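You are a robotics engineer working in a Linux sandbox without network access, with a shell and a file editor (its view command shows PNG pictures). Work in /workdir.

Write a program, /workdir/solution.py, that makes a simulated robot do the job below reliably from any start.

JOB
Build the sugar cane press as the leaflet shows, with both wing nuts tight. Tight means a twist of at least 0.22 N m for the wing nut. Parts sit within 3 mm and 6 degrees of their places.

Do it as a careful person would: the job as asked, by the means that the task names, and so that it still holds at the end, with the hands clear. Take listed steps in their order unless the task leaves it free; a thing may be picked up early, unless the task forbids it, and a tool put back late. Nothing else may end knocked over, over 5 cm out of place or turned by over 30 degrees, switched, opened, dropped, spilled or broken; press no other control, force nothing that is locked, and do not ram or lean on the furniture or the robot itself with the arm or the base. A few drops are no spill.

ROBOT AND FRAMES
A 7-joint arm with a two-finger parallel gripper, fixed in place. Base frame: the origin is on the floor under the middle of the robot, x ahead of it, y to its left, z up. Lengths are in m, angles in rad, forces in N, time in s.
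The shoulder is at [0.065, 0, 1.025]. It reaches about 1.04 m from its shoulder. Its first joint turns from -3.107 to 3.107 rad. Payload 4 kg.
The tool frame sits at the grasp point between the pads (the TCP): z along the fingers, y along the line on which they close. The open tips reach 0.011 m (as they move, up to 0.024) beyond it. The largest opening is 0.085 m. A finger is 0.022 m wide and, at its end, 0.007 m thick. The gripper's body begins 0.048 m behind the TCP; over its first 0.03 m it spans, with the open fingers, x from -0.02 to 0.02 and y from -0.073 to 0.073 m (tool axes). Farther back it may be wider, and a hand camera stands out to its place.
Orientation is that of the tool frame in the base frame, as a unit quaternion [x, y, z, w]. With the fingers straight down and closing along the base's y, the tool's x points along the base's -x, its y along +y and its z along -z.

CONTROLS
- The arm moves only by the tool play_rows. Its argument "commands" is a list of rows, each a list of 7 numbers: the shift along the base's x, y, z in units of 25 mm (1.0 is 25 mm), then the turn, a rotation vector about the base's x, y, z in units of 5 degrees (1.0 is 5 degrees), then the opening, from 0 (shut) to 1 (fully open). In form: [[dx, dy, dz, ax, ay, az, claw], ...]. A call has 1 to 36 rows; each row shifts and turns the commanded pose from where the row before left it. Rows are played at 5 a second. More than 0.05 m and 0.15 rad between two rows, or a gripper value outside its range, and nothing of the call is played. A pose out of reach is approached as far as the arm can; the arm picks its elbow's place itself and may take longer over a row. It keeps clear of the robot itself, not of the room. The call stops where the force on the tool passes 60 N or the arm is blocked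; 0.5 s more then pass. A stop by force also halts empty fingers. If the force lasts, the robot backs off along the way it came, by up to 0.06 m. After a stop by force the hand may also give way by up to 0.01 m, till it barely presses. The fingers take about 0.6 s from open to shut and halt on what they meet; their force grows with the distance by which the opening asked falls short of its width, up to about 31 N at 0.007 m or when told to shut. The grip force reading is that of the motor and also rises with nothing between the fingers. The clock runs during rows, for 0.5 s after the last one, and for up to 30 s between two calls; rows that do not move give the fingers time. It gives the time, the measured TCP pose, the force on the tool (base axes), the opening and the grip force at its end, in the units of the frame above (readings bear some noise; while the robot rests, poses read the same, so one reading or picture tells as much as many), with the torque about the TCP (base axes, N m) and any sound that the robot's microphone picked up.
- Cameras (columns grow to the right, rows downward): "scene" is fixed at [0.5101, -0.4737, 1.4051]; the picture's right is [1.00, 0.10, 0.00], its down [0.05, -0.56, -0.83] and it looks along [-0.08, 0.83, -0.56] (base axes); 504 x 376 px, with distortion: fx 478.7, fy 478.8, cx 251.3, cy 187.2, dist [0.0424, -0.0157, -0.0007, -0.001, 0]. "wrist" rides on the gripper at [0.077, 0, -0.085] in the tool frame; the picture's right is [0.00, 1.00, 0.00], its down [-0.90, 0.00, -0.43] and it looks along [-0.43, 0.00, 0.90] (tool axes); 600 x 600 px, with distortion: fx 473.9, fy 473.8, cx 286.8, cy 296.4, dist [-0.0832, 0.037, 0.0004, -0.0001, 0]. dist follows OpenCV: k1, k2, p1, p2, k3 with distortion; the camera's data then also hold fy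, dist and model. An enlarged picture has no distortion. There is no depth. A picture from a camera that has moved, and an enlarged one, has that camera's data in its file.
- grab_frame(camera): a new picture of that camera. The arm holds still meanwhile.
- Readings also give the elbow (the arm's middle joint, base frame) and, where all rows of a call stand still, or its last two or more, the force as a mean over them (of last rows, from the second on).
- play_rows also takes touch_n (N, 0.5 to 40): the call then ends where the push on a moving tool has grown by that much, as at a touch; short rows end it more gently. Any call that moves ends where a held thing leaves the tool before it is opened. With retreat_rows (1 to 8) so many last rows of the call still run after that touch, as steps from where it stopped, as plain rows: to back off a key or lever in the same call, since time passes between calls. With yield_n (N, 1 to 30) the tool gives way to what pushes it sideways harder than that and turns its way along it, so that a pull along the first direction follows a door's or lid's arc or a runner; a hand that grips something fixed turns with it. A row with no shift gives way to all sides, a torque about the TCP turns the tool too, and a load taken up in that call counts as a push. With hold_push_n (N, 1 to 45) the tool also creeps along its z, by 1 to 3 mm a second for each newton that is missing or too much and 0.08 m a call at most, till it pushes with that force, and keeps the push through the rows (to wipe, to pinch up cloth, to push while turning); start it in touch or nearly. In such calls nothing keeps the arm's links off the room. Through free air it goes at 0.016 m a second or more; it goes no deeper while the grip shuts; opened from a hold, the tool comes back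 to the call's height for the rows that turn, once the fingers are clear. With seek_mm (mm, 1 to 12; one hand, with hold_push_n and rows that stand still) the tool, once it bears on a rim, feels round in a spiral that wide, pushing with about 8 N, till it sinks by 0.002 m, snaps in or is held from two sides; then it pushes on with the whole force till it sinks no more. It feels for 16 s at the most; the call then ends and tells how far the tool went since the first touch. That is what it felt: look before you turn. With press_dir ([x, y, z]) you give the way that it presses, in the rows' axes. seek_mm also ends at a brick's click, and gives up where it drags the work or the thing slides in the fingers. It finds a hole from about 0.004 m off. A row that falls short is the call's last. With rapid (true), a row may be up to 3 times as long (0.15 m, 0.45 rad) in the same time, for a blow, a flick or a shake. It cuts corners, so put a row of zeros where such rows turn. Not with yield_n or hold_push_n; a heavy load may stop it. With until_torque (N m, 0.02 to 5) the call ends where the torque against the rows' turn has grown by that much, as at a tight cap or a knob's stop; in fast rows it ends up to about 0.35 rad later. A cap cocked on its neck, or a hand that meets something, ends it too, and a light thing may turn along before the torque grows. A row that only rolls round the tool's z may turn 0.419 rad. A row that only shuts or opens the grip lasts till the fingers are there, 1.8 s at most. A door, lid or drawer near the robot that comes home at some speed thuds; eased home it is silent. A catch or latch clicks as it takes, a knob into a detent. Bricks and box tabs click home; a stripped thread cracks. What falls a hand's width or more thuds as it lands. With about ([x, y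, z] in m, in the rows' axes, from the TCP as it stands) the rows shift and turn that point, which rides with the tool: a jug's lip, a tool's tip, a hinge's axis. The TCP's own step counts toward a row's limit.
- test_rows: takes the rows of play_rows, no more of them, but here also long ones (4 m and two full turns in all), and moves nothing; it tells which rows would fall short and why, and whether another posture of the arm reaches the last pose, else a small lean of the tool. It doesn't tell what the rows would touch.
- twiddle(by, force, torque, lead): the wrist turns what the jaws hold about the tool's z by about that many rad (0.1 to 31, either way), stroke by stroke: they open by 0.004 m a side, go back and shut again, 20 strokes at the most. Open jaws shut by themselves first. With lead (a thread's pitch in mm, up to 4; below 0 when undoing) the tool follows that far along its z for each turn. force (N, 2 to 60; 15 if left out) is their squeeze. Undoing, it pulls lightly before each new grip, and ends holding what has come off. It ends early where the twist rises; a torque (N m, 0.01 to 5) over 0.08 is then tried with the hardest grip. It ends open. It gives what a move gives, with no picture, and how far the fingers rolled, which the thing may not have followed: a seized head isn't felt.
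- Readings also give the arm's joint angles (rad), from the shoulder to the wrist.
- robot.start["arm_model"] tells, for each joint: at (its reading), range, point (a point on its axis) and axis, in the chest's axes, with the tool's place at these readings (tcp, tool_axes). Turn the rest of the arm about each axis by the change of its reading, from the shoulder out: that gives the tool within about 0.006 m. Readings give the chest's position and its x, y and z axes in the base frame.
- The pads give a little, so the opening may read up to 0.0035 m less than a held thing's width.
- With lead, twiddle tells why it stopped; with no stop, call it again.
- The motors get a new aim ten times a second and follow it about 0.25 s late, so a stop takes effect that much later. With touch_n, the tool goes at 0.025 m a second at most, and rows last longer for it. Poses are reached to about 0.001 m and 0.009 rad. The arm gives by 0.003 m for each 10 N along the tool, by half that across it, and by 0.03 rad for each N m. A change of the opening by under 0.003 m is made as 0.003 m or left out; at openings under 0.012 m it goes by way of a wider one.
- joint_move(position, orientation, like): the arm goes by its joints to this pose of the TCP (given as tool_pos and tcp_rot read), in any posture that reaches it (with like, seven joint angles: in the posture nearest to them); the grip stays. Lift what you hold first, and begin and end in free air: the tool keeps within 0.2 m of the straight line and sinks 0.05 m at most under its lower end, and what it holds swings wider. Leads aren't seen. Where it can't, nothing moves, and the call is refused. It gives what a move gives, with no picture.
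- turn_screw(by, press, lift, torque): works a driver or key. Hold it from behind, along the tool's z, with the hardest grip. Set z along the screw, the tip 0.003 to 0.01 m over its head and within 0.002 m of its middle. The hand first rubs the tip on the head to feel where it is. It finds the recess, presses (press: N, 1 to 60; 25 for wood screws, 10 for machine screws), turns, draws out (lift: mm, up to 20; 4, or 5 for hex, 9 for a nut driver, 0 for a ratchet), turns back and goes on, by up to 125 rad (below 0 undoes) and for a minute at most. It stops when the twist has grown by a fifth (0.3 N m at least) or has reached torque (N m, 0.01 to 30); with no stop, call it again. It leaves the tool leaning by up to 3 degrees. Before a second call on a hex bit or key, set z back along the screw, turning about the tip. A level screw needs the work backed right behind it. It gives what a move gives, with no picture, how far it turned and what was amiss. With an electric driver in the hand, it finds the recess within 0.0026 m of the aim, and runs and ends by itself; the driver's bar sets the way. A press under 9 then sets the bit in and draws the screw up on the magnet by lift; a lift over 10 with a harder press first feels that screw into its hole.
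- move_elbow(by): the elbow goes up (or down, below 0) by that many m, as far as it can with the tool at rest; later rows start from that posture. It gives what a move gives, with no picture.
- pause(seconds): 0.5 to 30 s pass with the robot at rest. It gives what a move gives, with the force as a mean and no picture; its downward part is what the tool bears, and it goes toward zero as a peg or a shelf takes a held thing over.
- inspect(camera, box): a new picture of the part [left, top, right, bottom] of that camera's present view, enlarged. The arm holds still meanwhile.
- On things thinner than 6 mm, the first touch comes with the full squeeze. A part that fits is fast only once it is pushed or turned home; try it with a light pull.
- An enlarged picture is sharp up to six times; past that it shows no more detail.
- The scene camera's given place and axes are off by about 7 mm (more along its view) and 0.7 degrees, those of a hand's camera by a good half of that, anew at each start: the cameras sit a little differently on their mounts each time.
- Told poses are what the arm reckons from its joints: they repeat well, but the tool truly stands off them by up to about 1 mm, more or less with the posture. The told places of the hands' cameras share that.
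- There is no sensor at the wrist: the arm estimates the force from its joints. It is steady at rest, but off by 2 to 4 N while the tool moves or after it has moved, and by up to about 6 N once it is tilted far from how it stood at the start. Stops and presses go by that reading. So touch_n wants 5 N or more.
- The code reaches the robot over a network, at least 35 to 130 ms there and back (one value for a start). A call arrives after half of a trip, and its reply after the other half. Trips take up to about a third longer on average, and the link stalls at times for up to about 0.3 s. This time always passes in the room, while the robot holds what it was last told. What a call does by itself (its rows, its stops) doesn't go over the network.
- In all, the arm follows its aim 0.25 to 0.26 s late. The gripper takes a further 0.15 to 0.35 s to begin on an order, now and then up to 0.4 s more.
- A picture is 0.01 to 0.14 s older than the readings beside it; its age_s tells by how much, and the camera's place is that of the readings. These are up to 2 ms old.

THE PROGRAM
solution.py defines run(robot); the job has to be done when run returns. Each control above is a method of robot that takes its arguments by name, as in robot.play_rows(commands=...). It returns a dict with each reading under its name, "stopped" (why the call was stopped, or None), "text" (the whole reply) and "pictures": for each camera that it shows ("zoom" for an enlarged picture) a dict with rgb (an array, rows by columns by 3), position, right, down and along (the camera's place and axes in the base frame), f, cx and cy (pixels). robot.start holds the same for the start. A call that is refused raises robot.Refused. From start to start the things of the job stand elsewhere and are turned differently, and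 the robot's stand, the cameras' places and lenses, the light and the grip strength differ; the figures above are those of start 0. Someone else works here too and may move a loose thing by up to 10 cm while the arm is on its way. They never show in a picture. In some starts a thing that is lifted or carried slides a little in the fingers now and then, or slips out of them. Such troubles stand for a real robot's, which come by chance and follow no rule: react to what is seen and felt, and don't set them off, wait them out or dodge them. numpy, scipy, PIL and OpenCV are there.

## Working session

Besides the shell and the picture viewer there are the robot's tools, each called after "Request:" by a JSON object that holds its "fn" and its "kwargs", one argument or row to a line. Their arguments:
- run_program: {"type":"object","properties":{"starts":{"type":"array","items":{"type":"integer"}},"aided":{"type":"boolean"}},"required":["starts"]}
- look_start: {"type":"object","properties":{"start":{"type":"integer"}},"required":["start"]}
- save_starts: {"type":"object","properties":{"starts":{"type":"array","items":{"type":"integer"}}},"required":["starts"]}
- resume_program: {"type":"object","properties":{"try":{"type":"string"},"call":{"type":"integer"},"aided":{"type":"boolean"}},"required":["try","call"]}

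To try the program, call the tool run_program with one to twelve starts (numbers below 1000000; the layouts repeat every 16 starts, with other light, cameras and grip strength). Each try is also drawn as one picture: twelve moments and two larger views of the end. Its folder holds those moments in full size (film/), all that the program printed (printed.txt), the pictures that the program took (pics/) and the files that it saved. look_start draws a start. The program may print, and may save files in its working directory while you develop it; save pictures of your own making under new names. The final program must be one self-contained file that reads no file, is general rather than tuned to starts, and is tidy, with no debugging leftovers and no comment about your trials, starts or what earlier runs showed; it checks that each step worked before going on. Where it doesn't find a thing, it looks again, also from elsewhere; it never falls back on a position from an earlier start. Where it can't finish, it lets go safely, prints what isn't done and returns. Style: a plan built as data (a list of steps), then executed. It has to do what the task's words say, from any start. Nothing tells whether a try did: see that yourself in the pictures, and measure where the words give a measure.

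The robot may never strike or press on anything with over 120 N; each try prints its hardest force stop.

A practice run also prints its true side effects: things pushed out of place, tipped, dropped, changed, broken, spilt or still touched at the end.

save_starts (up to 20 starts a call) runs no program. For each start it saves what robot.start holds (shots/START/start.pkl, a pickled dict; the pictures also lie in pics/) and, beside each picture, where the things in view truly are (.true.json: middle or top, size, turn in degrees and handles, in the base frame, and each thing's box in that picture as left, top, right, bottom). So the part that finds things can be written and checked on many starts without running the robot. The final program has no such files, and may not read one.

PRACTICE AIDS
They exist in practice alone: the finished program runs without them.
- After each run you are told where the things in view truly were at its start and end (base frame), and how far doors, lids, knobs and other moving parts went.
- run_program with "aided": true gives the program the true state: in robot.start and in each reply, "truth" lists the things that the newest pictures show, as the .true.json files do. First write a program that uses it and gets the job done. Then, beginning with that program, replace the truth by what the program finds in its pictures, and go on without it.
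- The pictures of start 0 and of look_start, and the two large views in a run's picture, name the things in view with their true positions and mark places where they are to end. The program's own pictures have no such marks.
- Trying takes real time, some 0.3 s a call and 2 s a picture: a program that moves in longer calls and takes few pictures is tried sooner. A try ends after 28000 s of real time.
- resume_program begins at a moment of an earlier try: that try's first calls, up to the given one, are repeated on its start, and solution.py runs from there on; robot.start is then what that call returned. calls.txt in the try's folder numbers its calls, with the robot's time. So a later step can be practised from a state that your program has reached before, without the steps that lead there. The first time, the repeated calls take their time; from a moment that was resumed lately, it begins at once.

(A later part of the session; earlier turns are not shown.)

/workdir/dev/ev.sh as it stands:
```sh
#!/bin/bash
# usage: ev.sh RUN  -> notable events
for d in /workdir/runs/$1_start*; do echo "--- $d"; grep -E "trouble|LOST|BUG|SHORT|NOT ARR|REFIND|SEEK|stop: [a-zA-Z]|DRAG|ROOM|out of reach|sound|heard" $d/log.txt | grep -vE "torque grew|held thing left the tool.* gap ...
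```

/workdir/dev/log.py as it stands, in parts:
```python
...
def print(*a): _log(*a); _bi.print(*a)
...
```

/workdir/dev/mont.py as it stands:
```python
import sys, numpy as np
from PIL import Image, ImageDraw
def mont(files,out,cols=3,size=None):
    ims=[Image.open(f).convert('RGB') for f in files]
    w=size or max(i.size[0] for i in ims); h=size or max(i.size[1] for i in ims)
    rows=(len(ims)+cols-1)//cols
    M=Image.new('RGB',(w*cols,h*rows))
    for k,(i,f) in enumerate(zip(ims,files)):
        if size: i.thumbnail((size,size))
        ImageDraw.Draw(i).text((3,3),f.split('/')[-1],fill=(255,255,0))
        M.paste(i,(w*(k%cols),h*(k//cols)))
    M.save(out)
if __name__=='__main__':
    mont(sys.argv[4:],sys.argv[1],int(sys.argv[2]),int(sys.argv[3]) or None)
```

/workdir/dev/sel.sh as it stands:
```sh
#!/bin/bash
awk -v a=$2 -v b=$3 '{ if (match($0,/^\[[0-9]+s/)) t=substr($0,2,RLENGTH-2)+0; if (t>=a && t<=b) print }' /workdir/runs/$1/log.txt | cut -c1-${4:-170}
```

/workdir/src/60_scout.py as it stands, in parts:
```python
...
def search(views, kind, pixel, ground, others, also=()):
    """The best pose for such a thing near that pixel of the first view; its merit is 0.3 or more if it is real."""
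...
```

Request:
{"fn": "run_program", "kwargs": {
  "starts": [54,55,58,65,66,67,69,70,71,72,73,74]
}}

```text
start 54: the program ran to its end; ended at 2560 s after 3088 calls; force stops 0; side effects: none; picture: runs/070_start54/film.png
truly, at the start (base frame, m): red press base middle [0.486, -0.034, 0.817], turned -89.0 degrees; brass bush middle [0.285, 0.183, 0.762], turned -143.0 degrees; brass bush middle [0.294, 0.237, 0.762], turned 82.0 degrees; fluted roller middle [0.485, 0.255, 0.816], turned 171.0 degrees; iron gear middle [0.377, -0.225, 0.758], turned -142.0 degrees; brass bush middle [0.398, 0.346, 0.762], turned 57.0 degrees; brass bush middle [0.488, 0.353, 0.762], turned -4.0 degrees; fluted roller middle [0.567, 0.389, 0.816], turned -23.0 degrees; iron gear middle [0.277, -0.257, 0.756], turned -135.0 degrees; brass bush middle [0.542, 0.3, 0.762], turned 156.0 degrees; brass bush middle [0.613, 0.246, 0.762], turned -46.0 degrees; fluted roller middle [0.562, 0.151, 0.816], turned 128.0 degrees; iron gear middle [0.43, -0.406, 0.758], turned -104.0 degrees; red top plate middle [0.568, -0.303, 0.766], turned -89.0 degrees; turning bar middle [0.336, -0.036, 0.787], turned -89.0 degrees; wing nut middle [0.597, -0.045, 0.76], turned -144.0 degrees
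truly, at the end (base frame, m): red press base middle [0.485, -0.034, 0.817], turned -89.0 degrees; fluted roller middle [0.479, -0.004, 0.84], turned 102.0 degrees; iron gear middle [0.511, -0.034, 0.882], turned -179.0 degrees; fluted roller middle [0.479, -0.065, 0.84], turned -79.0 degrees; iron gear middle [0.478, -0.066, 0.882], turned -173.0 degrees; iron gear middle [0.479, -0.004, 0.882], turned -79.0 degrees; red top plate middle [0.495, -0.035, 0.862], turned -90.0 degrees; turning bar middle [0.511, -0.034, 0.923], turned -89.0 degrees; wing nut middle [0.496, -0.126, 0.879], turned 57.0 degrees; wing nut middle [0.494, 0.058, 0.879], turned 57.0 degrees; green work board middle [0.45, -0.035, 0.756], turned -89.0 degrees; bar rest middle [0.339, -0.036, 0.762], turned -89.0 degrees; cane press leaflet middle [0.774, 0.219, 0.873], turned -94.0 degrees
To fit the lower left bush: the bush is not in the fingers.
To fit the lower right bush: the bush is not where it was seen.
To fit the lower right bush: the bush is not in the fingers.
To fit the right roller: the roller is not in the fingers.
To fit the upper back bush: the bush is not in the fingers.
To put on the left wing nut: the nut is not in the fingers.
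To put on the left wing nut: the nut is not in the fingers.
To put on the left wing nut: what looked like a nut is none.
To put on the right wing nut: the nut is not seen in its place.
To put on the right wing nut: no nut is in sight.
To fit the right gear: the gear is not in the fingers.
The press is built.

start 55: the program ran to its end; ended at 1588 s after 1326 calls; force stops 0; side effects: none; picture: runs/070_start55/film.png
truly, at the start (base frame, m): red press base middle [0.535, 0.12, 0.817], turned -90.0 degrees; brass bush middle [0.553, 0.524, 0.762], turned 120.0 degrees; brass bush middle [0.364, 0.459, 0.762], turned -37.0 degrees; fluted roller middle [0.412, 0.376, 0.816], turned 139.0 degrees; iron gear middle [0.655, 0.165, 0.758], turned 167.0 degrees; brass bush middle [0.495, 0.456, 0.762], turned -122.0 degrees; brass bush middle [0.32, 0.387, 0.753], turned -105.0 degrees; fluted roller middle [0.458, 0.26, 0.773], turned -55.0 degrees; iron gear middle [0.503, -0.277, 0.758], turned -156.0 degrees; brass bush middle [0.617, 0.332, 0.762], turned -50.0 degrees; brass bush middle [0.641, 0.397, 0.762], turned 64.0 degrees; fluted roller middle [0.65, 0.474, 0.816], turned 30.0 degrees; iron gear middle [0.418, -0.221, 0.758], turned 119.0 degrees; red top plate middle [0.615, -0.15, 0.766], turned -90.0 degrees; turning bar middle [0.385, 0.12, 0.787], turned -90.0 degrees; wing nut middle [0.322, 0.089, 0.75], turned 23.0 degrees
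truly, at the end (base frame, m): red press base middle [0.534, 0.12, 0.817], turned -90.0 degrees; fluted roller middle [0.53, 0.089, 0.84], turned 10.0 degrees; iron gear middle [0.561, 0.12, 0.882], turned 180.0 degrees; fluted roller middle [0.53, 0.152, 0.84], turned 101.0 degrees; iron gear middle [0.53, 0.089, 0.882], turned -78.0 degrees; iron gear middle [0.53, 0.151, 0.882], turned 100.0 degrees; red top plate middle [0.545, 0.12, 0.862], turned -90.0 degrees; turning bar middle [0.561, 0.119, 0.923], turned -90.0 degrees; wing nut middle [0.544, 0.212, 0.879], turned 55.0 degrees; wing nut middle [0.544, 0.028, 0.879], turned 53.0 degrees; green work board middle [0.5, 0.12, 0.756], turned -90.0 degrees; bar rest middle [0.388, 0.12, 0.762], turned -90.0 degrees; cane press leaflet middle [0.827, 0.388, 0.873], turned -87.0 degrees
To fit the back roller: the roller is not in the fingers.
To put on the right wing nut: the nut is not where it was seen.
The press is built.

start 58: the program ran to its end; ended at 2995 s after 2894 calls; force stops 0; side effects: none; picture: runs/070_start58/film.png
truly, at the start (base frame, m): red press base middle [0.585, 0.12, 0.817], turned -90.0 degrees; brass bush middle [0.382, 0.501, 0.762], turned -80.0 degrees; brass bush middle [0.662, 0.567, 0.753], turned 51.0 degrees; fluted roller middle [0.415, 0.439, 0.816], turned 60.0 degrees; iron gear middle [0.538, -0.079, 0.758], turned 48.0 degrees; brass bush middle [0.548, 0.482, 0.762], turned 101.0 degrees; brass bush middle [0.504, 0.546, 0.762], turned 173.0 degrees; fluted roller middle [0.433, 0.366, 0.816], turned -52.0 degrees; iron gear middle [0.376, -0.043, 0.757], turned 77.0 degrees; brass bush middle [0.627, 0.453, 0.762], turned -177.0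 degrees; brass bush middle [0.664, 0.382, 0.762], turned -16.0 degrees; fluted roller middle [0.694, 0.487, 0.816], turned -117.0 degrees; iron gear middle [0.563, -0.317, 0.755], turned -43.0 degrees; red top plate middle [0.665, -0.15, 0.766], turned -90.0 degrees; turning bar middle [0.435, 0.12, 0.787], turned -90.0 degrees; wing nut middle [0.563, -0.161, 0.76], turned -152.0 degrees
truly, at the end (base frame, m): red press base middle [0.585, 0.12, 0.817], turned -90.0 degrees; fluted roller middle [0.579, 0.152, 0.84], turned 11.0 degrees; iron gear middle [0.611, 0.12, 0.882], turned 90.0 degrees; iron gear middle [0.581, 0.09, 0.882], turned -169.0 degrees; fluted roller middle [0.58, 0.09, 0.84], turned -168.0 degrees; iron gear middle [0.58, 0.151, 0.882], turned 11.0 degrees; red top plate middle [0.595, 0.12, 0.862], turned -90.0 degrees; turning bar middle [0.612, 0.12, 0.923], turned -90.0 degrees; wing nut middle [0.595, 0.028, 0.879], turned 58.0 degrees; wing nut middle [0.595, 0.212, 0.879], turned -122.0 degrees; green work board middle [0.55, 0.12, 0.756], turned -90.0 degrees; bar rest middle [0.439, 0.12, 0.762], turned -90.0 degrees; cane press leaflet middle [0.874, 0.363, 0.873], turned -81.0 degrees
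To fit the upper back bush: the bush is not where it was seen.
To fit the upper right bush: the bush is not in the fingers.
To put on the left wing nut: the nut is not in the fingers.
To put on the left wing nut: the nut is not in the fingers.
To fit the left gear: the gear is not in the fingers.
To fit the right gear: no gear is in sight.
To fit the right gear: no gear is in sight.
To fit the right gear: no gear is in sight.
To fit the right gear: no gear is in sight.
To fit the right gear: no gear is in sight.
To fit the right gear: no gear is in sight.
The press is built.

start 65: the program ran to its end; ended at 1184 s after 926 calls; force stops 0; side effects: none; picture: runs/070_start65/film.png
truly, at the start (base frame, m): red press base middle [0.435, 0.463, 0.817], turned -45.0 degrees; brass bush middle [0.38, 0.638, 0.762], turned 31.0 degrees; brass bush middle [0.025, 0.569, 0.753], turned 81.0 degrees; fluted roller middle [0.168, 0.486, 0.816], turned 37.0 degrees; iron gear middle [0.484, 0.261, 0.758], turned -67.0 degrees; brass bush middle [0.054, 0.666, 0.762], turned -4.0 degrees; brass bush middle [0.185, 0.665, 0.762], turned 50.0 degrees; fluted roller middle [0.301, 0.458, 0.773], turned -132.0 degrees; iron gear middle [0.559, 0.529, 0.758], turned -22.0 degrees; brass bush middle [0.26, 0.776, 0.762], turned -76.0 degrees; brass bush middle [0.262, 0.673, 0.762], turned 160.0 degrees; fluted roller middle [0.203, 0.732, 0.816], turned 173.0 degrees; iron gear middle [0.657, 0.244, 0.758], turned 56.0 degrees; red top plate middle [0.682, 0.329, 0.766], turned -45.0 degrees; turning bar middle [0.329, 0.357, 0.787], turned -45.0 degrees; wing nut middle [0.605, 0.081, 0.76], turned -92.0 degrees
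truly, at the end (base frame, m): red press base middle [0.434, 0.463, 0.817], turned -45.0 degrees; iron gear middle [0.409, 0.481, 0.882], turned -33.0 degrees; fluted roller middle [0.453, 0.437, 0.84], turned -123.0 degrees; iron gear middle [0.452, 0.482, 0.882], turned -43.0 degrees; fluted roller middle [0.409, 0.481, 0.84], turned 147.0 degrees; iron gear middle [0.454, 0.437, 0.882], turned 147.0 degrees; red top plate middle [0.442, 0.47, 0.862], turned -45.0 degrees; turning bar middle [0.451, 0.482, 0.923], turned -45.0 degrees; wing nut middle [0.507, 0.405, 0.879], turned 101.0 degrees; wing nut middle [0.377, 0.535, 0.879], turned 97.0 degrees; green work board middle [0.41, 0.438, 0.756], turned -45.0 degrees; bar rest middle [0.331, 0.36, 0.762], turned -45.0 degrees; cane press leaflet middle [0.438, 0.858, 0.873], turned -48.0 degrees
The press is built.

start 66: the program ran to its end; ended at 1290 s after 963 calls; force stops 0; side effects: none; picture: runs/070_start66/film.png
truly, at the start (base frame, m): red press base middle [0.446, 0.387, 0.817], turned -46.0 degrees; brass bush middle [0.086, 0.506, 0.762], turned -18.0 degrees; brass bush middle [0.072, 0.562, 0.762], turned 129.0 degrees; fluted roller middle [0.159, 0.545, 0.816], turned 13.0 degrees; iron gear middle [0.34, 0.195, 0.757], turned 35.0 degrees; brass bush middle [0.133, 0.647, 0.762], turned 134.0 degrees; brass bush middle [0.428, 0.559, 0.762], turned 63.0 degrees; fluted roller middle [0.109, 0.427, 0.804], turned 97.0 degrees; iron gear middle [0.501, 0.06, 0.758], turned -151.0 degrees; brass bush middle [0.393, 0.615, 0.762], turned 96.0 degrees; brass bush middle [0.23, 0.697, 0.762], turned -92.0 degrees; fluted roller middle [0.336, 0.655, 0.816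], turned 25.0 degrees; iron gear middle [0.597, 0.013, 0.758], turned -32.0 degrees; red top plate middle [0.691, 0.248, 0.766], turned -46.0 degrees; turning bar middle [0.338, 0.282, 0.787], turned -46.0 degrees; wing nut middle [0.506, 0.201, 0.76], turned 131.0 degrees
truly, at the end (base frame, m): red press base middle [0.445, 0.387, 0.817], turned -46.0 degrees; fluted roller middle [0.421, 0.405, 0.84], turned -35.0 degrees; iron gear middle [0.421, 0.406, 0.882], turned -35.0 degrees; fluted roller middle [0.463, 0.361, 0.84], turned 56.0 degrees; iron gear middle [0.463, 0.361, 0.882], turned -35.0 degrees; iron gear middle [0.464, 0.404, 0.882], turned 43.0 degrees; red top plate middle [0.453, 0.394, 0.862], turned -46.0 degrees; turning bar middle [0.464, 0.405, 0.923], turned -46.0 degrees; wing nut middle [0.388, 0.46, 0.879], turned 102.0 degrees; wing nut middle [0.516, 0.327, 0.879], turned 100.0 degrees; green work board middle [0.42, 0.362, 0.756], turned -46.0 degrees; bar rest middle [0.34, 0.285, 0.762], turned -46.0 degrees; cane press leaflet middle [0.492, 0.782, 0.873], turned -44.0 degrees
To fit the back gear: the gear is not in the fingers.
The press is built.

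start 67: the program ran to its end; ended at 1357 s after 1002 calls; force stops 0; side effects: none; picture: runs/070_start67/film.png
truly, at the start (base frame, m): red press base middle [0.4, 0.357, 0.817], turned -45.0 degrees; brass bush middle [-0.002, 0.525, 0.762], turned -54.0 degrees; brass bush middle [0.077, 0.588, 0.762], turned -28.0 degrees; fluted roller middle [0.171, 0.569, 0.816], turned -12.0 degrees; iron gear middle [0.664, 0.025, 0.758], turned -129.0 degrees; brass bush middle [0.104, 0.644, 0.762], turned 134.0 degrees; brass bush middle [0.103, 0.534, 0.762], turned 117.0 degrees; fluted roller middle [0.422, 0.515, 0.816], turned 125.0 degrees; iron gear middle [0.416, 0.072, 0.758], turned 167.0 degrees; brass bush middle [0.25, 0.559, 0.762], turned -49.0 degrees; brass bush middle [0.201, 0.655, 0.762], turned -148.0 degrees; fluted roller middle [0.327, 0.556, 0.816], turned -155.0 degrees; iron gear middle [0.538, 0.054, 0.758], turned 68.0 degrees; red top plate middle [0.647, 0.223, 0.766], turned -45.0 degrees; turning bar middle [0.293, 0.251, 0.787], turned -45.0 degrees; wing nut middle [0.567, 0.374, 0.76], turned 37.0 degrees
truly, at the end (base frame, m): red press base middle [0.4, 0.357, 0.817], turned -45.0 degrees; fluted roller middle [0.419, 0.331, 0.84], turned -33.0 degrees; iron gear middle [0.375, 0.376, 0.882], turned -124.0 degrees; iron gear middle [0.419, 0.375, 0.882], turned -135.0 degrees; fluted roller middle [0.374, 0.376, 0.84], turned 145.0 degrees; iron gear middle [0.419, 0.331, 0.882], turned 147.0 degrees; red top plate middle [0.408, 0.364, 0.862], turned -45.0 degrees; turning bar middle [0.419, 0.375, 0.923], turned -45.0 degrees; wing nut middle [0.472, 0.299, 0.879], turned -82.0 degrees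; wing nut middle [0.342, 0.429, 0.879], turned -82.0 degrees; green work board middle [0.375, 0.332, 0.756], turned -45.0 degrees; bar rest middle [0.296, 0.254, 0.762], turned -45.0 degrees
To fit the lower left bush: the bush is not in the fingers.
To fit the lower right bush: the bush is not in the fingers.
To fit the upper back bush: the bush is not where it was seen.
To fit the turning bar: the bar is not in the fingers.
The press is built.

start 69: the program ran to its end; ended at 1360 s after 1037 calls; force stops 0; side effects: none; picture: runs/070_start69/film.png
truly, at the start (base frame, m): red press base middle [0.585, 0.12, 0.817], turned -90.0 degrees; brass bush middle [0.494, 0.573, 0.753], turned -171.0 degrees; brass bush middle [0.594, 0.598, 0.75], turned -16.0 degrees; fluted roller middle [0.426, 0.464, 0.816], turned 54.0 degrees; iron gear middle [0.373, 0.036, 0.755], turned 17.0 degrees; brass bush middle [0.689, 0.528, 0.762], turned -116.0 degrees; brass bush middle [0.594, 0.462, 0.762], turned 71.0 degrees; fluted roller middle [0.54, 0.43, 0.773], turned 1.0 degrees; iron gear middle [0.427, -0.046, 0.758], turned -97.0 degrees; brass bush middle [0.709, 0.464, 0.762], turned -64.0 degrees; brass bush middle [0.669, 0.298, 0.762], turned 124.0 degrees; fluted roller middle [0.655, 0.376, 0.816], turned -109.0 degrees; iron gear middle [0.583, -0.171, 0.758], turned 169.0 degrees; red top plate middle [0.665, -0.15, 0.766], turned -90.0 degrees; turning bar middle [0.435, 0.12, 0.787], turned -90.0 degrees; wing nut middle [0.437, -0.249, 0.76], turned -80.0 degrees
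truly, at the end (base frame, m): red press base middle [0.584, 0.12, 0.817], turned -90.0 degrees; fluted roller middle [0.579, 0.15, 0.84], turned 11.0 degrees; iron gear middle [0.578, 0.089, 0.882], turned 11.0 degrees; fluted roller middle [0.579, 0.089, 0.84], turned 12.0 degrees; iron gear middle [0.609, 0.12, 0.882], turned -91.0 degrees; iron gear middle [0.579, 0.15, 0.882], turned 101.0 degrees; red top plate middle [0.594, 0.119, 0.862], turned -90.0 degrees; turning bar middle [0.61, 0.12, 0.923], turned -90.0 degrees; wing nut middle [0.594, 0.028, 0.879], turned 58.0 degrees; wing nut middle [0.594, 0.212, 0.879], turned -128.0 degrees; green work board middle [0.549, 0.12, 0.756], turned -90.0 degrees; bar rest middle [0.438, 0.12, 0.762], turned -90.0 degrees; cane press leaflet middle [0.876, 0.383, 0.873], turned -92.0 degrees
The press is built.

start 70: the program ran to its end; ended at 1126 s after 804 calls; force stops 0; side effects: none; picture: runs/070_start70/film.png
truly, at the start (base frame, m): red press base middle [0.486, -0.034, 0.817], turned -89.0 degrees; brass bush middle [0.285, 0.183, 0.762], turned -143.0 degrees; brass bush middle [0.294, 0.237, 0.762], turned 82.0 degrees; fluted roller middle [0.485, 0.255, 0.816], turned 171.0 degrees; iron gear middle [0.377, -0.225, 0.758], turned -142.0 degrees; brass bush middle [0.398, 0.346, 0.762], turned 57.0 degrees; brass bush middle [0.488, 0.353, 0.762], turned -4.0 degrees; fluted roller middle [0.567, 0.389, 0.816], turned -23.0 degrees; iron gear middle [0.277, -0.257, 0.756], turned -135.0 degrees; brass bush middle [0.542, 0.3, 0.762], turned 156.0 degrees; brass bush middle [0.613, 0.246, 0.762], turned -46.0 degrees; fluted roller middle [0.562, 0.151, 0.816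], turned 128.0 degrees; iron gear middle [0.43, -0.406, 0.758], turned -104.0 degrees; red top plate middle [0.568, -0.303, 0.766], turned -89.0 degrees; turning bar middle [0.336, -0.036, 0.787], turned -89.0 degrees; wing nut middle [0.597, -0.045, 0.76], turned -144.0 degrees
truly, at the end (base frame, m): red press base middle [0.486, -0.034, 0.817], turned -89.0 degrees; fluted roller middle [0.48, -0.002, 0.84], turned 102.0 degrees; iron gear middle [0.512, -0.033, 0.882], turned -88.0 degrees; fluted roller middle [0.482, -0.065, 0.84], turned -77.0 degrees; iron gear middle [0.482, -0.065, 0.882], turned 102.0 degrees; iron gear middle [0.481, -0.002, 0.882], turned -79.0 degrees; red top plate middle [0.497, -0.033, 0.862], turned -89.0 degrees; turning bar middle [0.512, -0.032, 0.923], turned -90.0 degrees; wing nut middle [0.495, 0.058, 0.879], turned 52.0 degrees; wing nut middle [0.497, -0.126, 0.879], turned 56.0 degrees; green work board middle [0.451, -0.034, 0.756], turned -89.0 degrees; bar rest middle [0.34, -0.035, 0.762], turned -89.0 degrees; cane press leaflet middle [0.774, 0.219, 0.873], turned -94.0 degrees
The press is built.

start 71: the program ran to its end; ended at 1544 s after 1298 calls; force stops 0; side effects: none; picture: runs/070_start71/film.png
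truly, at the start (base frame, m): red press base middle [0.535, 0.12, 0.817], turned -90.0 degrees; brass bush middle [0.553, 0.524, 0.762], turned 120.0 degrees; brass bush middle [0.364, 0.459, 0.762], turned -37.0 degrees; fluted roller middle [0.412, 0.376, 0.816], turned 139.0 degrees; iron gear middle [0.655, 0.165, 0.758], turned 167.0 degrees; brass bush middle [0.495, 0.456, 0.762], turned -122.0 degrees; brass bush middle [0.32, 0.387, 0.753], turned -105.0 degrees; fluted roller middle [0.458, 0.26, 0.773], turned -55.0 degrees; iron gear middle [0.503, -0.277, 0.758], turned -156.0 degrees; brass bush middle [0.617, 0.332, 0.762], turned -50.0 degrees; brass bush middle [0.641, 0.397, 0.762], turned 64.0 degrees; fluted roller middle [0.65, 0.474, 0.816], turned 30.0 degrees; iron gear middle [0.418, -0.221, 0.758], turned 119.0 degrees; red top plate middle [0.615, -0.15, 0.766], turned -90.0 degrees; turning bar middle [0.385, 0.12, 0.787], turned -90.0 degrees; wing nut middle [0.322, 0.089, 0.75], turned 23.0 degrees
truly, at the end (base frame, m): red press base middle [0.535, 0.12, 0.817], turned -90.0 degrees; iron gear middle [0.56, 0.12, 0.882], turned 179.0 degrees; fluted roller middle [0.53, 0.152, 0.84], turned 11.0 degrees; iron gear middle [0.529, 0.089, 0.882], turned -78.0 degrees; fluted roller middle [0.529, 0.089, 0.84], turned -170.0 degrees; iron gear middle [0.53, 0.152, 0.882], turned 101.0 degrees; red top plate middle [0.545, 0.12, 0.862], turned -90.0 degrees; turning bar middle [0.56, 0.12, 0.923], turned -90.0 degrees; wing nut middle [0.545, 0.212, 0.879], turned 54.0 degrees; wing nut middle [0.545, 0.028, 0.879], turned 56.0 degrees; green work board middle [0.5, 0.12, 0.756], turned -90.0 degrees; bar rest middle [0.389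, 0.12, 0.762], turned -90.0 degrees; cane press leaflet middle [0.827, 0.388, 0.873], turned -87.0 degrees
To fit the upper left bush: the bush is not in the fingers.
The press is built.

start 72: the program ran to its end; ended at 1581 s after 1093 calls; force stops 0; side effects: none; picture: runs/070_start72/film.png
truly, at the start (base frame, m): red press base middle [0.539, 0.082, 0.817], turned -81.0 degrees; brass bush middle [0.343, 0.544, 0.75], turned -105.0 degrees; brass bush middle [0.285, 0.438, 0.762], turned -24.0 degrees; fluted roller middle [0.271, 0.299, 0.804], turned 0.0 degrees; iron gear middle [0.376, -0.306, 0.758], turned 136.0 degrees; brass bush middle [0.397, 0.475, 0.762], turned -139.0 degrees; brass bush middle [0.463, 0.476, 0.762], turned 17.0 degrees; fluted roller middle [0.493, 0.357, 0.816], turned -77.0 degrees; iron gear middle [0.441, -0.095, 0.758], turned -9.0 degrees; brass bush middle [0.582, 0.265, 0.762], turned -38.0 degrees; brass bush middle [0.537, 0.424, 0.762], turned 0.0 degrees; fluted roller middle [0.581, 0.337, 0.816], turned 138.0 degrees; iron gear middle [0.314, -0.208, 0.758], turned -90.0 degrees; red top plate middle [0.565, -0.2, 0.766], turned -90.0 degrees; turning bar middle [0.335, 0.07, 0.787], turned -90.0 degrees; wing nut middle [0.294, -0.127, 0.76], turned -106.0 degrees
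truly, at the end (base frame, m): red press base middle [0.539, 0.082, 0.817], turned -81.0 degrees; fluted roller middle [0.539, 0.05, 0.84], turned -69.0 degrees; iron gear middle [0.529, 0.112, 0.882], turned 111.0 degrees; fluted roller middle [0.529, 0.112, 0.84], turned -70.0 degrees; iron gear middle [0.565, 0.086, 0.882], turned 9.0 degrees; iron gear middle [0.539, 0.05, 0.882], turned 21.0 degrees; red top plate middle [0.549, 0.084, 0.862], turned -81.0 degrees; turning bar middle [0.565, 0.086, 0.923], turned -81.0 degrees; wing nut middle [0.564, -0.007, 0.879], turned 68.0 degrees; wing nut middle [0.534, 0.175, 0.879], turned 70.0 degrees; green work board middle [0.45, 0.07, 0.756], turned -90.0 degrees; bar rest middle [0.339, 0.07, 0.762], turned -90.0 degrees; cane press leaflet middle [0.813, 0.299, 0.873], turned -82.0 degrees
To fit the upper right bush: the bush is not in the fingers.
To put on the right wing nut: the nut is not in the fingers.
To put on the right wing nut: the nut is not in the fingers.
To fit the left gear: the gear is not in the fingers.
The press is built.

start 73: the program ran to its end; ended at 1303 s after 1089 calls; force stops 0; side effects: none; picture: runs/070_start73/film.png
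truly, at the start (base frame, m): red press base middle [0.329, 0.428, 0.817], turned -45.0 degrees; brass bush middle [-0.073, 0.547, 0.762], turned 110.0 degrees; brass bush middle [-0.033, 0.65, 0.762], turned 92.0 degrees; fluted roller middle [0.215, 0.5, 0.8], turned -143.0 degrees; iron gear middle [0.484, 0.142, 0.758], turned 138.0 degrees; brass bush middle [0.137, 0.781, 0.762], turned -108.0 degrees; brass bush middle [0.014, 0.747, 0.753], turned -76.0 degrees; fluted roller middle [0.034, 0.443, 0.816], turned -164.0 degrees; iron gear middle [0.468, 0.293, 0.758], turned 43.0 degrees; brass bush middle [0.203, 0.711, 0.762], turned -101.0 degrees; brass bush middle [0.096, 0.696, 0.762], turned -45.0 degrees; fluted roller middle [0.257, 0.686, 0.773], turned -35.0 degrees; iron gear middle [0.616, 0.118, 0.758], turned 48.0 degrees; red top plate middle [0.576, 0.293, 0.766], turned -45.0 degrees; turning bar middle [0.223, 0.322, 0.787], turned -45.0 degrees; wing nut middle [0.508, 0.048, 0.76], turned -37.0 degrees
truly, at the end (base frame, m): red press base middle [0.329, 0.428, 0.817], turned -45.0 degrees; fluted roller middle [0.304, 0.446, 0.84], turned 146.0 degrees; iron gear middle [0.304, 0.446, 0.882], turned 147.0 degrees; iron gear middle [0.347, 0.447, 0.882], turned 46.0 degrees; fluted roller middle [0.348, 0.402, 0.84], turned -33.0 degrees; iron gear middle [0.348, 0.402, 0.882], turned 146.0 degrees; red top plate middle [0.336, 0.435, 0.862], turned -45.0 degrees; turning bar middle [0.347, 0.447, 0.923], turned -45.0 degrees; wing nut middle [0.401, 0.37, 0.879], turned 105.0 degrees; wing nut middle [0.271, 0.5, 0.879], turned -80.0 degrees; green work board middle [0.304, 0.403, 0.756], turned -45.0 degrees; bar rest middle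 [0.226, 0.324, 0.762], turned -45.0 degrees; cane press leaflet middle [0.362, 0.822, 0.873], turned -48.0 degrees
The press is built.

start 74: the program ran to its end; ended at 1500 s after 1202 calls; force stops 0; side effects: none; picture: runs/070_start74/film.png
truly, at the start (base frame, m): red press base middle [0.585, 0.12, 0.817], turned -90.0 degrees; brass bush middle [0.382, 0.501, 0.762], turned -80.0 degrees; brass bush middle [0.662, 0.567, 0.753], turned 51.0 degrees; fluted roller middle [0.415, 0.439, 0.816], turned 60.0 degrees; iron gear middle [0.538, -0.079, 0.758], turned 48.0 degrees; brass bush middle [0.548, 0.482, 0.762], turned 101.0 degrees; brass bush middle [0.504, 0.546, 0.762], turned 173.0 degrees; fluted roller middle [0.433, 0.366, 0.816], turned -52.0 degrees; iron gear middle [0.376, -0.043, 0.757], turned 77.0 degrees; brass bush middle [0.627, 0.453, 0.762], turned -177.0 degrees; brass bush middle [0.664, 0.382, 0.762], turned -16.0 degrees; fluted roller middle [0.694, 0.487, 0.816], turned -117.0 degrees; iron gear middle [0.563, -0.317, 0.755], turned -43.0 degrees; red top plate middle [0.665, -0.15, 0.766], turned -90.0 degrees; turning bar middle [0.435, 0.12, 0.787], turned -90.0 degrees; wing nut middle [0.563, -0.161, 0.76], turned -152.0 degrees
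truly, at the end (base frame, m): red press base middle [0.586, 0.12, 0.817], turned -90.0 degrees; fluted roller middle [0.58, 0.151, 0.84], turned 12.0 degrees; iron gear middle [0.611, 0.12, 0.882], turned 0.0 degrees; iron gear middle [0.58, 0.151, 0.882], turned 101.0 degrees; fluted roller middle [0.581, 0.089, 0.84], turned -78.0 degrees; iron gear middle [0.58, 0.088, 0.882], turned 102.0 degrees; red top plate middle [0.596, 0.119, 0.862], turned -90.0 degrees; turning bar middle [0.611, 0.12, 0.923], turned -90.0 degrees; wing nut middle [0.595, 0.212, 0.879], turned 56.0 degrees; wing nut middle [0.596, 0.028, 0.879], turned 56.0 degrees; green work board middle [0.55, 0.12, 0.756], turned -90.0 degrees; bar rest middle [0.439, 0.12, 0.762], turned -90.0 degrees; cane press leaflet middle [0.874, 0.363, 0.873], turned -81.0 degrees
The press is built.
```

```bash
cd /workdir && dev/ev.sh 070 130
```

```text
--- /workdir/runs/070_start54
[195s c275]    trouble: the nut is not where it was seen
[254s c322]    call play_rows stop: stopped in row 2: the held thing left the tool; the commanded pose is now the measured one F [
[254s c322]    trouble: the bush is not in the fingers
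[254s c322]    LOST gap 0.0 for 30.0
[360s c468]    trouble: the bush is not where it was seen
[441s c579]    call play_rows stop: stopped in row 6: the held thing left the tool; the commanded pose is now the measured one F [
[441s c579]    trouble: the hand was stopped on its way
[441s c579]    trouble: the bush is not in the fingers
[441s c579]    LOST gap 0.0 for 30.0
[646s c820]    SHORT [0.6 0.7 1.9] [ 0.6  0.9 -0.1  0.9  0.1  1.3  0.5]
[647s c821]    call play_rows stop: stopped in row 2: the held thing left the tool; the commanded pose is now the measured one F [
[647s c821]    trouble: the roller is not in the fingers
[647s c821]    LOST gap 0.0 for 9.6
[803s c1019]    SHORT [-0.6 -0.4 -1.9] [-0.1  0.5 -0.   1.8  0.   0.8 -1.5]
[822s c1036]    call play_rows stop: stopped in row 5: the held thing left the tool; the commanded pose is now the measured one F 
[822s c1036]    trouble: the hand was stopped on its way
[822s c1036]    trouble: the bush is not in the fingers
[822s c1036]    LOST gap 0.0 for 30.0
[1046s c1254]    call play_rows stop: stopped in row 3: the held thing left the tool; the commanded pose is now the measured one F
[1046s c1254]    trouble: the nut is not in the fingers
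[1046s c1254]    LOST gap 0.0 for 11.9
[1173s c1423]    call play_rows stop: stopped in row 10: the held thing left the tool; the commanded pose is now the measured on F
[1173s c1423]    trouble: the hand was stopped on its way
[1173s c1423]    trouble: the nut is not in the fingers
[1173s c1423]    LOST gap 0.0 for 37.5
[1334s c1616]    SHORT [-0.8  0.2 -2. ] [-1.3  1.1  0.5  1.9 -1.3  1.4 -1.6]
[1361s c1660]    trouble: what looked like a nut is none
[1637s c1969]    trouble: the nut is not seen in its place
[1704s c2112]    trouble: the nut is not where it was seen
[1757s c2203]    REFIND base [ 5.1  4.4 -0. ] yaw 0.1 lean [-0.  0.]
[1763s c2214]    REFIND base [-3.5 -1.9 -0. ] yaw 0.0 lean [-0.  0.]
[1833s c2367]    REFIND base [-3.8 -1.4 -0. ] yaw 0.0 lean [ 0. -0.]
[1887s c2451]    REFIND base [3.9 0.4 0. ] yaw -0.2 lean [0. 0.]
[1899s c2481]    trouble: the nut is not where it was seen
[1963s c2610]    trouble: no nut is in sight
[2397s c2901]    call play_rows stop: stopped in row 10: the held thing left the tool; the commanded pose is now the measured on F
[2397s c2901]    trouble: the hand was stopped on its way
[2397s c2901]    trouble: the gear is not in the fingers
[2397s c2901]    LOST gap 0.0 for 48.1
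[2552s c3080]    SEEK [ 0.   4.9 -2.8]
[2553s c3081]    SHORT [0.5 0.3 2.5] [-0.2  0.5 -0.   1.6 -0.1  1.1  1.8]
[2554s c3082]    SHORT [1.  0.4 2.6] [-0.2  0.5 -0.   1.6 -0.1  1.2  1.8]
--- /workdir/runs/070_start55
[241s c234]    call play_rows stop: stopped in row 7: the held thing left the tool; the commanded pose is now the measured one F [
[241s c234]    trouble: the hand was stopped on its way
[241s c234]    trouble: the roller is not in the fingers
[241s c234]    LOST gap 0.0 for 9.6
[288s c290]    trouble: the nut is not where it was seen
[298s c307]    trouble: the nut is not where it was seen
[311s c315]    trouble: the nut is not where it was seen
[318s c330]    trouble: the nut is not where it was seen
[344s c349]    trouble: what looked like a nut is none
[362s c367]    SHORT [ 0.2  0.  -2. ] [ 0.8  1.   0.2  0.7 -0.2  1.2 -0.1]
[993s c901]    trouble: the nut is not where it was seen
[1037s c949]    trouble: the roller is not where it was seen
[1045s c960]    trouble: the nut is not where it was seen
[1061s c975]    trouble: what looked like a nut is none
[1073s c986]    trouble: what looked like a nut is none
[1078s c995]    trouble: the nut is not where it was seen
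--- /workdir/runs/070_start58
[95s c98]    trouble: the nut is not where it was seen
[342s c313]    SHORT [ 0.1 -2.1 -1.5] [ 0.5  1.1 -0.2  0.5 -0.   1.2  0.6]
[455s c421]    trouble: the bush is not where it was seen
[492s c462]    trouble: the nut is not where it was seen
[501s c475]    trouble: the nut is not where it was seen
[594s c545]    SHORT [-0.9 -1.  -1.9] [ 0.8  1.3 -0.   0.5  0.1  1.   0.7]
[658s c595]    call play_rows stop: stopped in row 9: the held thing left the tool; the commanded pose is now the measured one F [
[658s c595]    trouble: the hand was stopped on its way
[658s c595]    trouble: the bush is not in the fingers
[658s c595]    LOST gap 0.0 for 30.0
[700s c635]    trouble: what looked like a nut is none
[838s c731]    call play_rows stop: stopped in row 3: the held thing left the tool; the commanded pose is now the measured one F [
[838s c731]    trouble: the nut is not in the fingers
[838s c731]    LOST gap 0.0 for 11.9
[952s c813]    trouble: the nut is not in the fingers
[952s c813]    LOST gap 25.6 for 36.0
[1522s c1167]    SHORT [-0.9 -1.3 -3.1] [-0.1  0.5  0.   2.2 -0.   0.4  0.2]
[1558s c1202]    call play_rows stop: stopped in row 8: the held thing left the tool; the commanded pose is now the measured one F
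[1558s c1202]    trouble: the hand was stopped on its way
[1558s c1202]    trouble: the gear is not in the fingers
[1558s c1202]    LOST gap 0.0 for 48.1
[1596s c1242]    trouble: what looked like a nut is none
[1608s c1256]    trouble: what looked like a nut is none
[1707s c1379]    trouble: the nut is not where it was seen
[1788s c1454]    trouble: no gear is in sight
[1919s c1614]    trouble: the nut is not where it was seen
[1924s c1624]    trouble: the nut is not where it was seen
[1958s c1667]    trouble: no gear is in sight
[2083s c1820]    trouble: the nut is not where it was seen
[2087s c1830]    trouble: the nut is not where it was seen
[2122s c1873]    trouble: no gear is in sight
[2249s c2030]    trouble: the nut is not where it was seen
[2254s c2042]    trouble: the nut is not where it was seen
[2274s c2065]    trouble: the nut is not where it was seen
[2312s c2111]    trouble: the nut is not where it was seen
[2312s c2111]    trouble: no gear is in sight
[2365s c2162]    trouble: what looked like a nut is none
[2467s c2298]    trouble: the nut is not where it was seen
[2472s c2308]    trouble: the nut is not where it was seen
[2490s c2330]    trouble: the roller is not where it was seen
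[2496s c2340]    trouble: the nut is not where it was seen
[2536s c2387]    trouble: the nut is not where it was seen
[2536s c2387]    trouble: no gear is in sight
[2579s c2434]    trouble: the nut is not where it was seen
[2584s c2444]    trouble: the nut is not where it was seen
[2605s c2467]    trouble: the roller is not where it was seen
[2609s c2475]    trouble: the nut is not where it was seen
[2711s c2603]    trouble: the nut is not where it was seen
[2717s c2615]    trouble: the nut is not where it was seen
[2743s c2643]    trouble: what looked like a roller is none
[2745s c2655]    trouble: the roller is not where it was seen
[2766s c2673]    trouble: the nut is not where it was seen
[2791s c2694]    trouble: no gear is in sight
--- /workdir/runs/070_start65
[441s c396]    SHORT [-1.  -0.2 -2. ] [ 1.1  0.9  0.4  1.1 -0.3  1.2 -1.5]
[667s c560]    SEEK [-1.3 -0.1 -6.7]
[670s c562]    SHORT [-1.5  2.7 -8.2] [ 1.1  0.9 -0.   0.9  0.1  1.4 -0.4]
[671s c563]    SHORT [-6.9  5.3  2.4] [ 1.1  0.9 -0.   0.8  0.1  1.5 -0.3]
[1147s c895]    REFIND base [-3.1 -0.2 -0. ] yaw 0.3 lean [-0. -0.]
--- /workdir/runs/070_start66
[1084s c794]    trouble: the gear is not in the fingers
[1084s c794]    LOST gap 36.9 for 48.1
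--- /workdir/runs/070_start67
[99s c92]    trouble: the roller is not where it was seen
[129s c120]    trouble: the nut is not where it was seen
[180s c163]    call play_rows stop: stopped in row 3: the held thing left the tool; the commanded pose is now the measured one F [
[180s c163]    trouble: the bush is not in the fingers
[180s c163]    LOST gap 0.0 for 30.0
[267s c235]    call play_rows stop: stopped in row 2: the held thing left the tool; the commanded pose is now the measured one F [
[267s c235]    trouble: the bush is not in the fingers
[267s c235]    LOST gap 0.0 for 30.0
[492s c429]    SHORT [-0.3 -0.2 -2. ] [ 0.8  0.6 -0.   1.6  0.   1.  -1.6]
[504s c439]    trouble: the bush is not where it was seen
[548s c473]    trouble: what looked like a nut is none
[665s c551]    SEEK [  0.4  -0.3 -10.8]
[668s c553]    SHORT [-0.9 -0.9 -4.6] [ 0.9  0.6  0.2  1.6 -0.1  1.   0.4]
[720s c583]    SHORT [-0.6 -0.2 -2.1] [-0.4  1.   0.2  1.5 -1.   1.3 -2. ]
[1287s c948]    call play_rows stop: stopped in row 3: the held thing left the tool; the commanded pose is now the measured one F 
[1287s c948]    trouble: the bar is not in the fingers
[1287s c948]    LOST gap 0.0 for 18.0
--- /workdir/runs/070_start69
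[483s c425]    SHORT [-1.4 -0.8 -2.5] [ 1.   1.3 -0.1  0.4  0.4  1.4  0.4]
[829s c678]    SHORT [ 0.1  0.8 -2.3] [-1.7  1.2 -0.7  1.7 -0.3  0.8  0.6]
[1273s c962]    SHORT [-0.9  0.5 -2.2] [ 0.1  0.6  0.   2.2 -0.   0.5 -0.1]
--- /workdir/runs/070_start70
[865s c626]    SHORT [ 0.4  2.  -0.8] [-1.   1.1 -1.6  1.7  1.1  1.6  1.1]
--- /workdir/runs/070_start71
[103s c115]    trouble: what looked like a roller is none
[111s c126]    trouble: the nut is not where it was seen
[116s c135]    trouble: the nut is not where it was seen
[140s c163]    trouble: the nut is not where it was seen
[571s c566]    SEEK [  0.7  -2.7 -27.2]
[574s c568]    SHORT [-0.9 -0.  -3.8] [ 0.3  0.6  0.   1.6 -0.   1.  -1.8]
[630s c617]    call play_rows stop: stopped in row 11: the held thing left the tool; the commanded pose is now the measured on F [
[630s c617]    trouble: the hand was stopped on its way
[630s c617]    trouble: the bush is not in the fingers
[630s c617]    LOST gap 0.0 for 30.0
[670s c666]    trouble: the nut is not where it was seen
[752s c720]    SEEK [ -0.2  -0.5 -10.2]
--- /workdir/runs/070_start72
[433s c341]    SHORT [-1.2 -0.1 -1.8] [-0.   0.6 -0.3  1.5  0.2  1.1 -0.6]
[503s c395]    call play_rows stop: stopped in row 2: the held thing left the tool; the commanded pose is now the measured one F [
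[503s c395]    trouble: the bush is not in the fingers
[503s c395]    LOST gap 0.0 for 20.8
[768s c572]    call play_rows stop: stopped in row 7: the held thing left the tool; the commanded pose is now the measured one F [
[768s c572]    trouble: the hand was stopped on its way
[768s c572]    trouble: the nut is not in the fingers
[768s c572]    LOST gap 0.0 for 11.9
[1002s c735]    call play_rows stop: stopped in row 10: the held thing left the tool; the commanded pose is now the measured on F 
[1002s c735]    trouble: the hand was stopped on its way
[1002s c735]    trouble: the nut is not in the fingers
[1002s c735]    LOST gap 0.0 for 37.5
[1424s c983]    trouble: the hand was stopped on its way
[1424s c983]    trouble: the gear is not in the fingers
[1424s c983]    LOST gap 36.4 for 48.1
--- /workdir/runs/070_start73
[704s c625]    SHORT [-0.6 -0.4 -2.3] [-0.2  1.   0.4  2.2 -1.3  1.3 -1.5]
--- /workdir/runs/070_start74
[80s c70]    trouble: what looked like a roller is none
[96s c82]    trouble: the nut is not where it was seen
[122s c110]    trouble: the roller is not where it was seen
[148s c138]    trouble: the nut is not where it was seen
[174s c158]    trouble: what looked like a nut is none
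[238s c222]    trouble: the nut is not where it was seen
[253s c242]    trouble: what looked like a nut is none
[276s c273]    trouble: the nut is not where it was seen
[820s c732]    SEEK [ -0.7  -1.6 -10.6]
[822s c734]    SHORT [-1.1 -5.9 -5. ] [ 0.5  0.7  0.5  1.5 -0.3  1.1  0.8]
```

```bash
cd /workdir && dev/sel.sh 070_start58 1545 1800 200 | grep -vE "load|guarded|track_base|reach_round"; echo ...; dev/sel.sh 070_start58 2790 2960 200 | grep -E "gear|survey"; echo; dev/sel.sh 070_start54 1590 1660 170; dev/sel.sh 070_start54 1660 2060 200 | grep -E "survey|study|plan|\+nut.*m0\.[4-9]|place"
```

```text
[1546s c1193]   study gear score 0.79 moved 1.1 tilt 0 [186.9 -89.1   0. ] yaw 69.5 lean [-0.1  0.1]
[1546s c1193]   plan w48.1 play 6.0 lean 0 up None 0.4s
[1558s c1202]    call play_rows stop: stopped in row 8: the held thing left the tool; the commanded pose is now the measured one F [-1.3 -1.  -0.8] gap 0.0 q3 -0.46 ['heard: thud']
[1558s c1202]    trouble: the hand was stopped on its way
[1558s c1202]    trouble: the gear is not in the fingers
[1558s c1202]    LOST gap 0.0 for 48.1
To fit the left gear: the gear is not in the fingers.
[1558s c1202] !! recover
[1566s c1209]    placed gear 0.07 fill 0.04 shown 0.90
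[1566s c1209]    in place: None
[1582s c1228]   scan +nut[121, -75, 17]t91m0.27
[1590s c1238]   scan +nut[94, -72, 19]t90m0.33
[1596s c1242]    trouble: what looked like a nut is none
[1608s c1256]    trouble: what looked like a nut is none
[1616s c1261]    call pause stop:  F [-1.4 -1.1 -0.4] gap 85.3 q3 0.24 
[1698s c1365]   scan +nut[-447, 286, 5]t94m0.26
[1707s c1370]    call pause stop:  F [-3.  -0.4 -0.9] gap 85.3 q3 -0.01 
[1707s c1379]   scan -nut[-447, 286, 5]t94m0.26
[1707s c1379]    trouble: the nut is not where it was seen
[1731s c1403]    call pause stop:  F [-0.3  0.  -2.7] gap 85.3 q3 0.03 
[1743s c1423] survey {'bar': 1, 'gear': 1}
[1758s c1431]   study gear score 0.69 moved 1.7 tilt 23 [436.4  11.8  -2.4] yaw 134.5 lean [ 0.  23.3]
[1758s c1431]   plan w48.1 play 6.0 lean 23 up None 0.5s
[1775s c1444]    sight_built roller 0.30 shift [0.2 0.7 0. ] turn [-0.  -0.  -3.4]
[1788s c1454]    placed gear 0.76 fill 0.82 shown 0.87
[1788s c1454]    in place: [-0.1  0.5  0. ] yaw -179.9 lean [ 0.  -0.2]
[1788s c1454] == fit the right gear
[1788s c1454]    trouble: no gear is in sight
To fit the right gear: no gear is in sight.
[1788s c1454] !! recover
[1793s c1460]    placed gear 0.06 fill 0.12 shown 0.88
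[1793s c1460]    in place: None
...
[2791s c2694] survey {'bar': 1, 'nut': 1}
[2791s c2694]    trouble: no gear is in sight
To fit the right gear: no gear is in sight.
[2799s c2700]    placed gear 0.06 fill 0.02 shown 0.90
[2886s c2803]   scan +gear[108, -78, 24]t90m0.50
[2886s c2803] survey {'bar': 1, 'nut': 1, 'gear': 1}
[2894s c2810]   study gear score 0.73 moved 0.3 tilt 90 [108.1 -72.7  24.3] yaw -8.6 lean [89.4 -9.1]
[2901s c2813]    reach_round gear 0.74 shift [-0.3 -0.9  0. ] turn [-0.1 -0.2  0. ]
[2932s c2838]   study gear score 0.75 moved 6.4 tilt 0 [180.2 -72.8   0. ] yaw -20.2 lean [ 0.1 -0.1]
[2934s c2840]    reach_round gear 0.78 shift [-0.3 -0.2  0. ] turn [0.  0.3 0. ]
[2957s c2860]    placed gear 0.78 fill 0.83 shown 0.87

[1590s c1927]    load 0.53/0.53 gap 12.0 shift [ 0.2  0.1 -0.1] turn [-0.6  0.1 -0.1]
[1594s c1929]    guarded6 free left [-0.4  0.2  3.4] F [-4.6 -0.8 -3.4]
[1602s c1935]   put [ 291.7 -113.    -0. ] yaw 169.4 lean [-0.  0.]
[1614s c1950]   study nut score 0.54 moved 2.5 tilt 0 [ 292.7 -115.2    0. ] yaw 170.3 lean [-0.2 -0.1]
[1614s c1950]   plan w37.5 play 6.0 lean 0 up None 1.5s
[1618s c1952]    reach_round nut 0.59 shift [-0.   0.1  0. ] turn [ 0.1  1.3 -0.1]
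[1621s c1954]    guarded8 free left [ 0.1  0.1 -0.1] F [-1.5 -1.8 -2. ]
[1624s c1958]    load 0.23/0.24 gap 37.9 shift [0.  0.2 0.1] turn [1.5 0.8 0.6]
[1629s c1961]    load 0.23/0.23 gap 37.9 shift [ 0. -0.  0.] turn [0.5 0.2 0.5]
[1629s c1962]    track_base base 0.61 shift [-0.7  0.4 -0. ] turn [ 0.  -0.  -0.1]
[1634s c1965]    guarded9 free left [-0.   0.3  2.7] F [ 2.5 -0.4 -2.5]
[1637s c1969]    placed nut 0.57 fill 0.49 shown 1.00
[1637s c1969]    in place: None
[1637s c1969]    trouble: the nut is not seen in its place
To put on the right wing nut: the nut is not seen in its place.
[1637s c1969] !! recover
[1642s c1975]    placed nut 0.58 fill 0.46 shown 1.00
[1642s c1975]    in place: None
[1963s c2610] survey {'gear': 3, 'bar': 1}
[1972s c2618]    placed nut 0.49 fill 0.83 shown 1.00
[1972s c2618]    in place: [-2.4 -1.1  0. ] yaw 2.5 lean [-0.1 -0. ]
```

```bash
cd /workdir && python3 - <<'E'
import glob,re,collections
d=collections.defaultdict(list)
for f in glob.glob('runs/0[3-7]*_start*/printed.txt')+glob.glob('runs/07*_start*/log.txt'):
    L=open(f).read().splitlines()
    for a,b in zip(L,L[1:]):
        m=re.search(r'placed (\w+) ([\d.]+) fill (-?[\d.]+) shown',a)
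        if m and 'in place' in b: d[m[1],'None' not in b].append((float(m[2]),float(m[3])))
for k,v in sorted(d.items()):
    v=sorted(set(v),key=lambda x:x[0]*x[1])
    print(k,len(v),v[:7] if k[1] else sorted(v,key=lambda x:-x[0])[:9])
E
ls runs/070_start58/v12[2-5]* runs/070_start58/v280* ; python3 dev/mont.py /tmp/m1.png 3 420 runs/070_start54/v1969_notplaced.jpg runs/070_start58/v1228_scan.jpg runs/070_start58/v1238_scan.jpg runs/070_start58/v2803_scan.jpg runs/070_start58/v2810_study.jpg runs/070_start54/v1975_placed.jpg
```

```text
('bar', False) 6 [(0.18, 0.53), (0.15, 0.53), (0.13, 0.45), (0.13, 0.52), (0.13, 0.55), (0.1, 0.33)]
('bar', True) 35 [(0.54, 0.71), (0.54, 0.74), (0.66, 0.63), (0.59, 0.74), (0.65, 0.68), (0.62, 0.72), (0.62, 0.73)]
('bush', False) 14 [(0.15, 0.0), (0.15, 0.16), (0.14, 0.0), (0.13, 0.0), (0.12, 0.0), (0.12, 0.2), (0.11, 0.0), (0.1, 0.0), (0.09, 0.0)]
('bush', True) 123 [(0.65, 0.49), (0.67, 0.5), (0.65, 0.52), (0.63, 0.55), (0.67, 0.52), (0.66, 0.53), (0.65, 0.54)]
('gear', False) 10 [(0.1, 0.02), (0.08, -0.0), (0.08, 0.02), (0.07, 0.0), (0.07, 0.02), (0.07, 0.04), (0.06, 0.01), (0.06, 0.02), (0.06, 0.05)]
('gear', True) 74 [(0.65, 0.75), (0.7, 0.74), (0.75, 0.7), (0.76, 0.7), (0.8, 0.67), (0.69, 0.78), (0.75, 0.72)]
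('nut', False) 29 [(0.58, 0.46), (0.57, 0.49), (0.12, 0.16), (0.11, 0.15), (0.1, 0.17), (0.1, 0.2), (0.09, 0.08), (0.09, 0.1), (0.09, 0.12)]
('nut', True) 59 [(0.5, 0.59), (0.51, 0.59), (0.52, 0.59), (0.58, 0.53), (0.53, 0.59), (0.54, 0.58), (0.55, 0.57)]
('plate', False) 11 [(0.16, 0.26), (0.15, 0.24), (0.15, 0.28), (0.15, 0.3), (0.14, 0.26), (0.14, 0.28), (0.14, 0.3), (0.13, 0.21), (0.13, 0.3)]
('plate', True) 25 [(0.54, 0.94), (0.54, 0.95), (0.55, 0.99), (0.6, 0.92), (0.6, 0.94), (0.57, 1.0), (0.61, 0.94)]
('roller', False) 11 [(0.22, 0.41), (0.18, 0.62), (0.16, 0.64), (0.15, 0.69), (0.12, 0.58), (0.12, 0.6), (0.12, 0.61), (0.12, 0.62), (0.11, 0.52)]
('roller', True) 89 [(0.5, 0.58), (0.55, 0.61), (0.41, 0.83), (0.51, 0.67), (0.45, 0.81), (0.55, 0.7), (0.55, 0.72)]
runs/070_start58/v1228_scan.jpg
runs/070_start58/v1238_scan.jpg
runs/070_start58/v2803_scan.jpg
```

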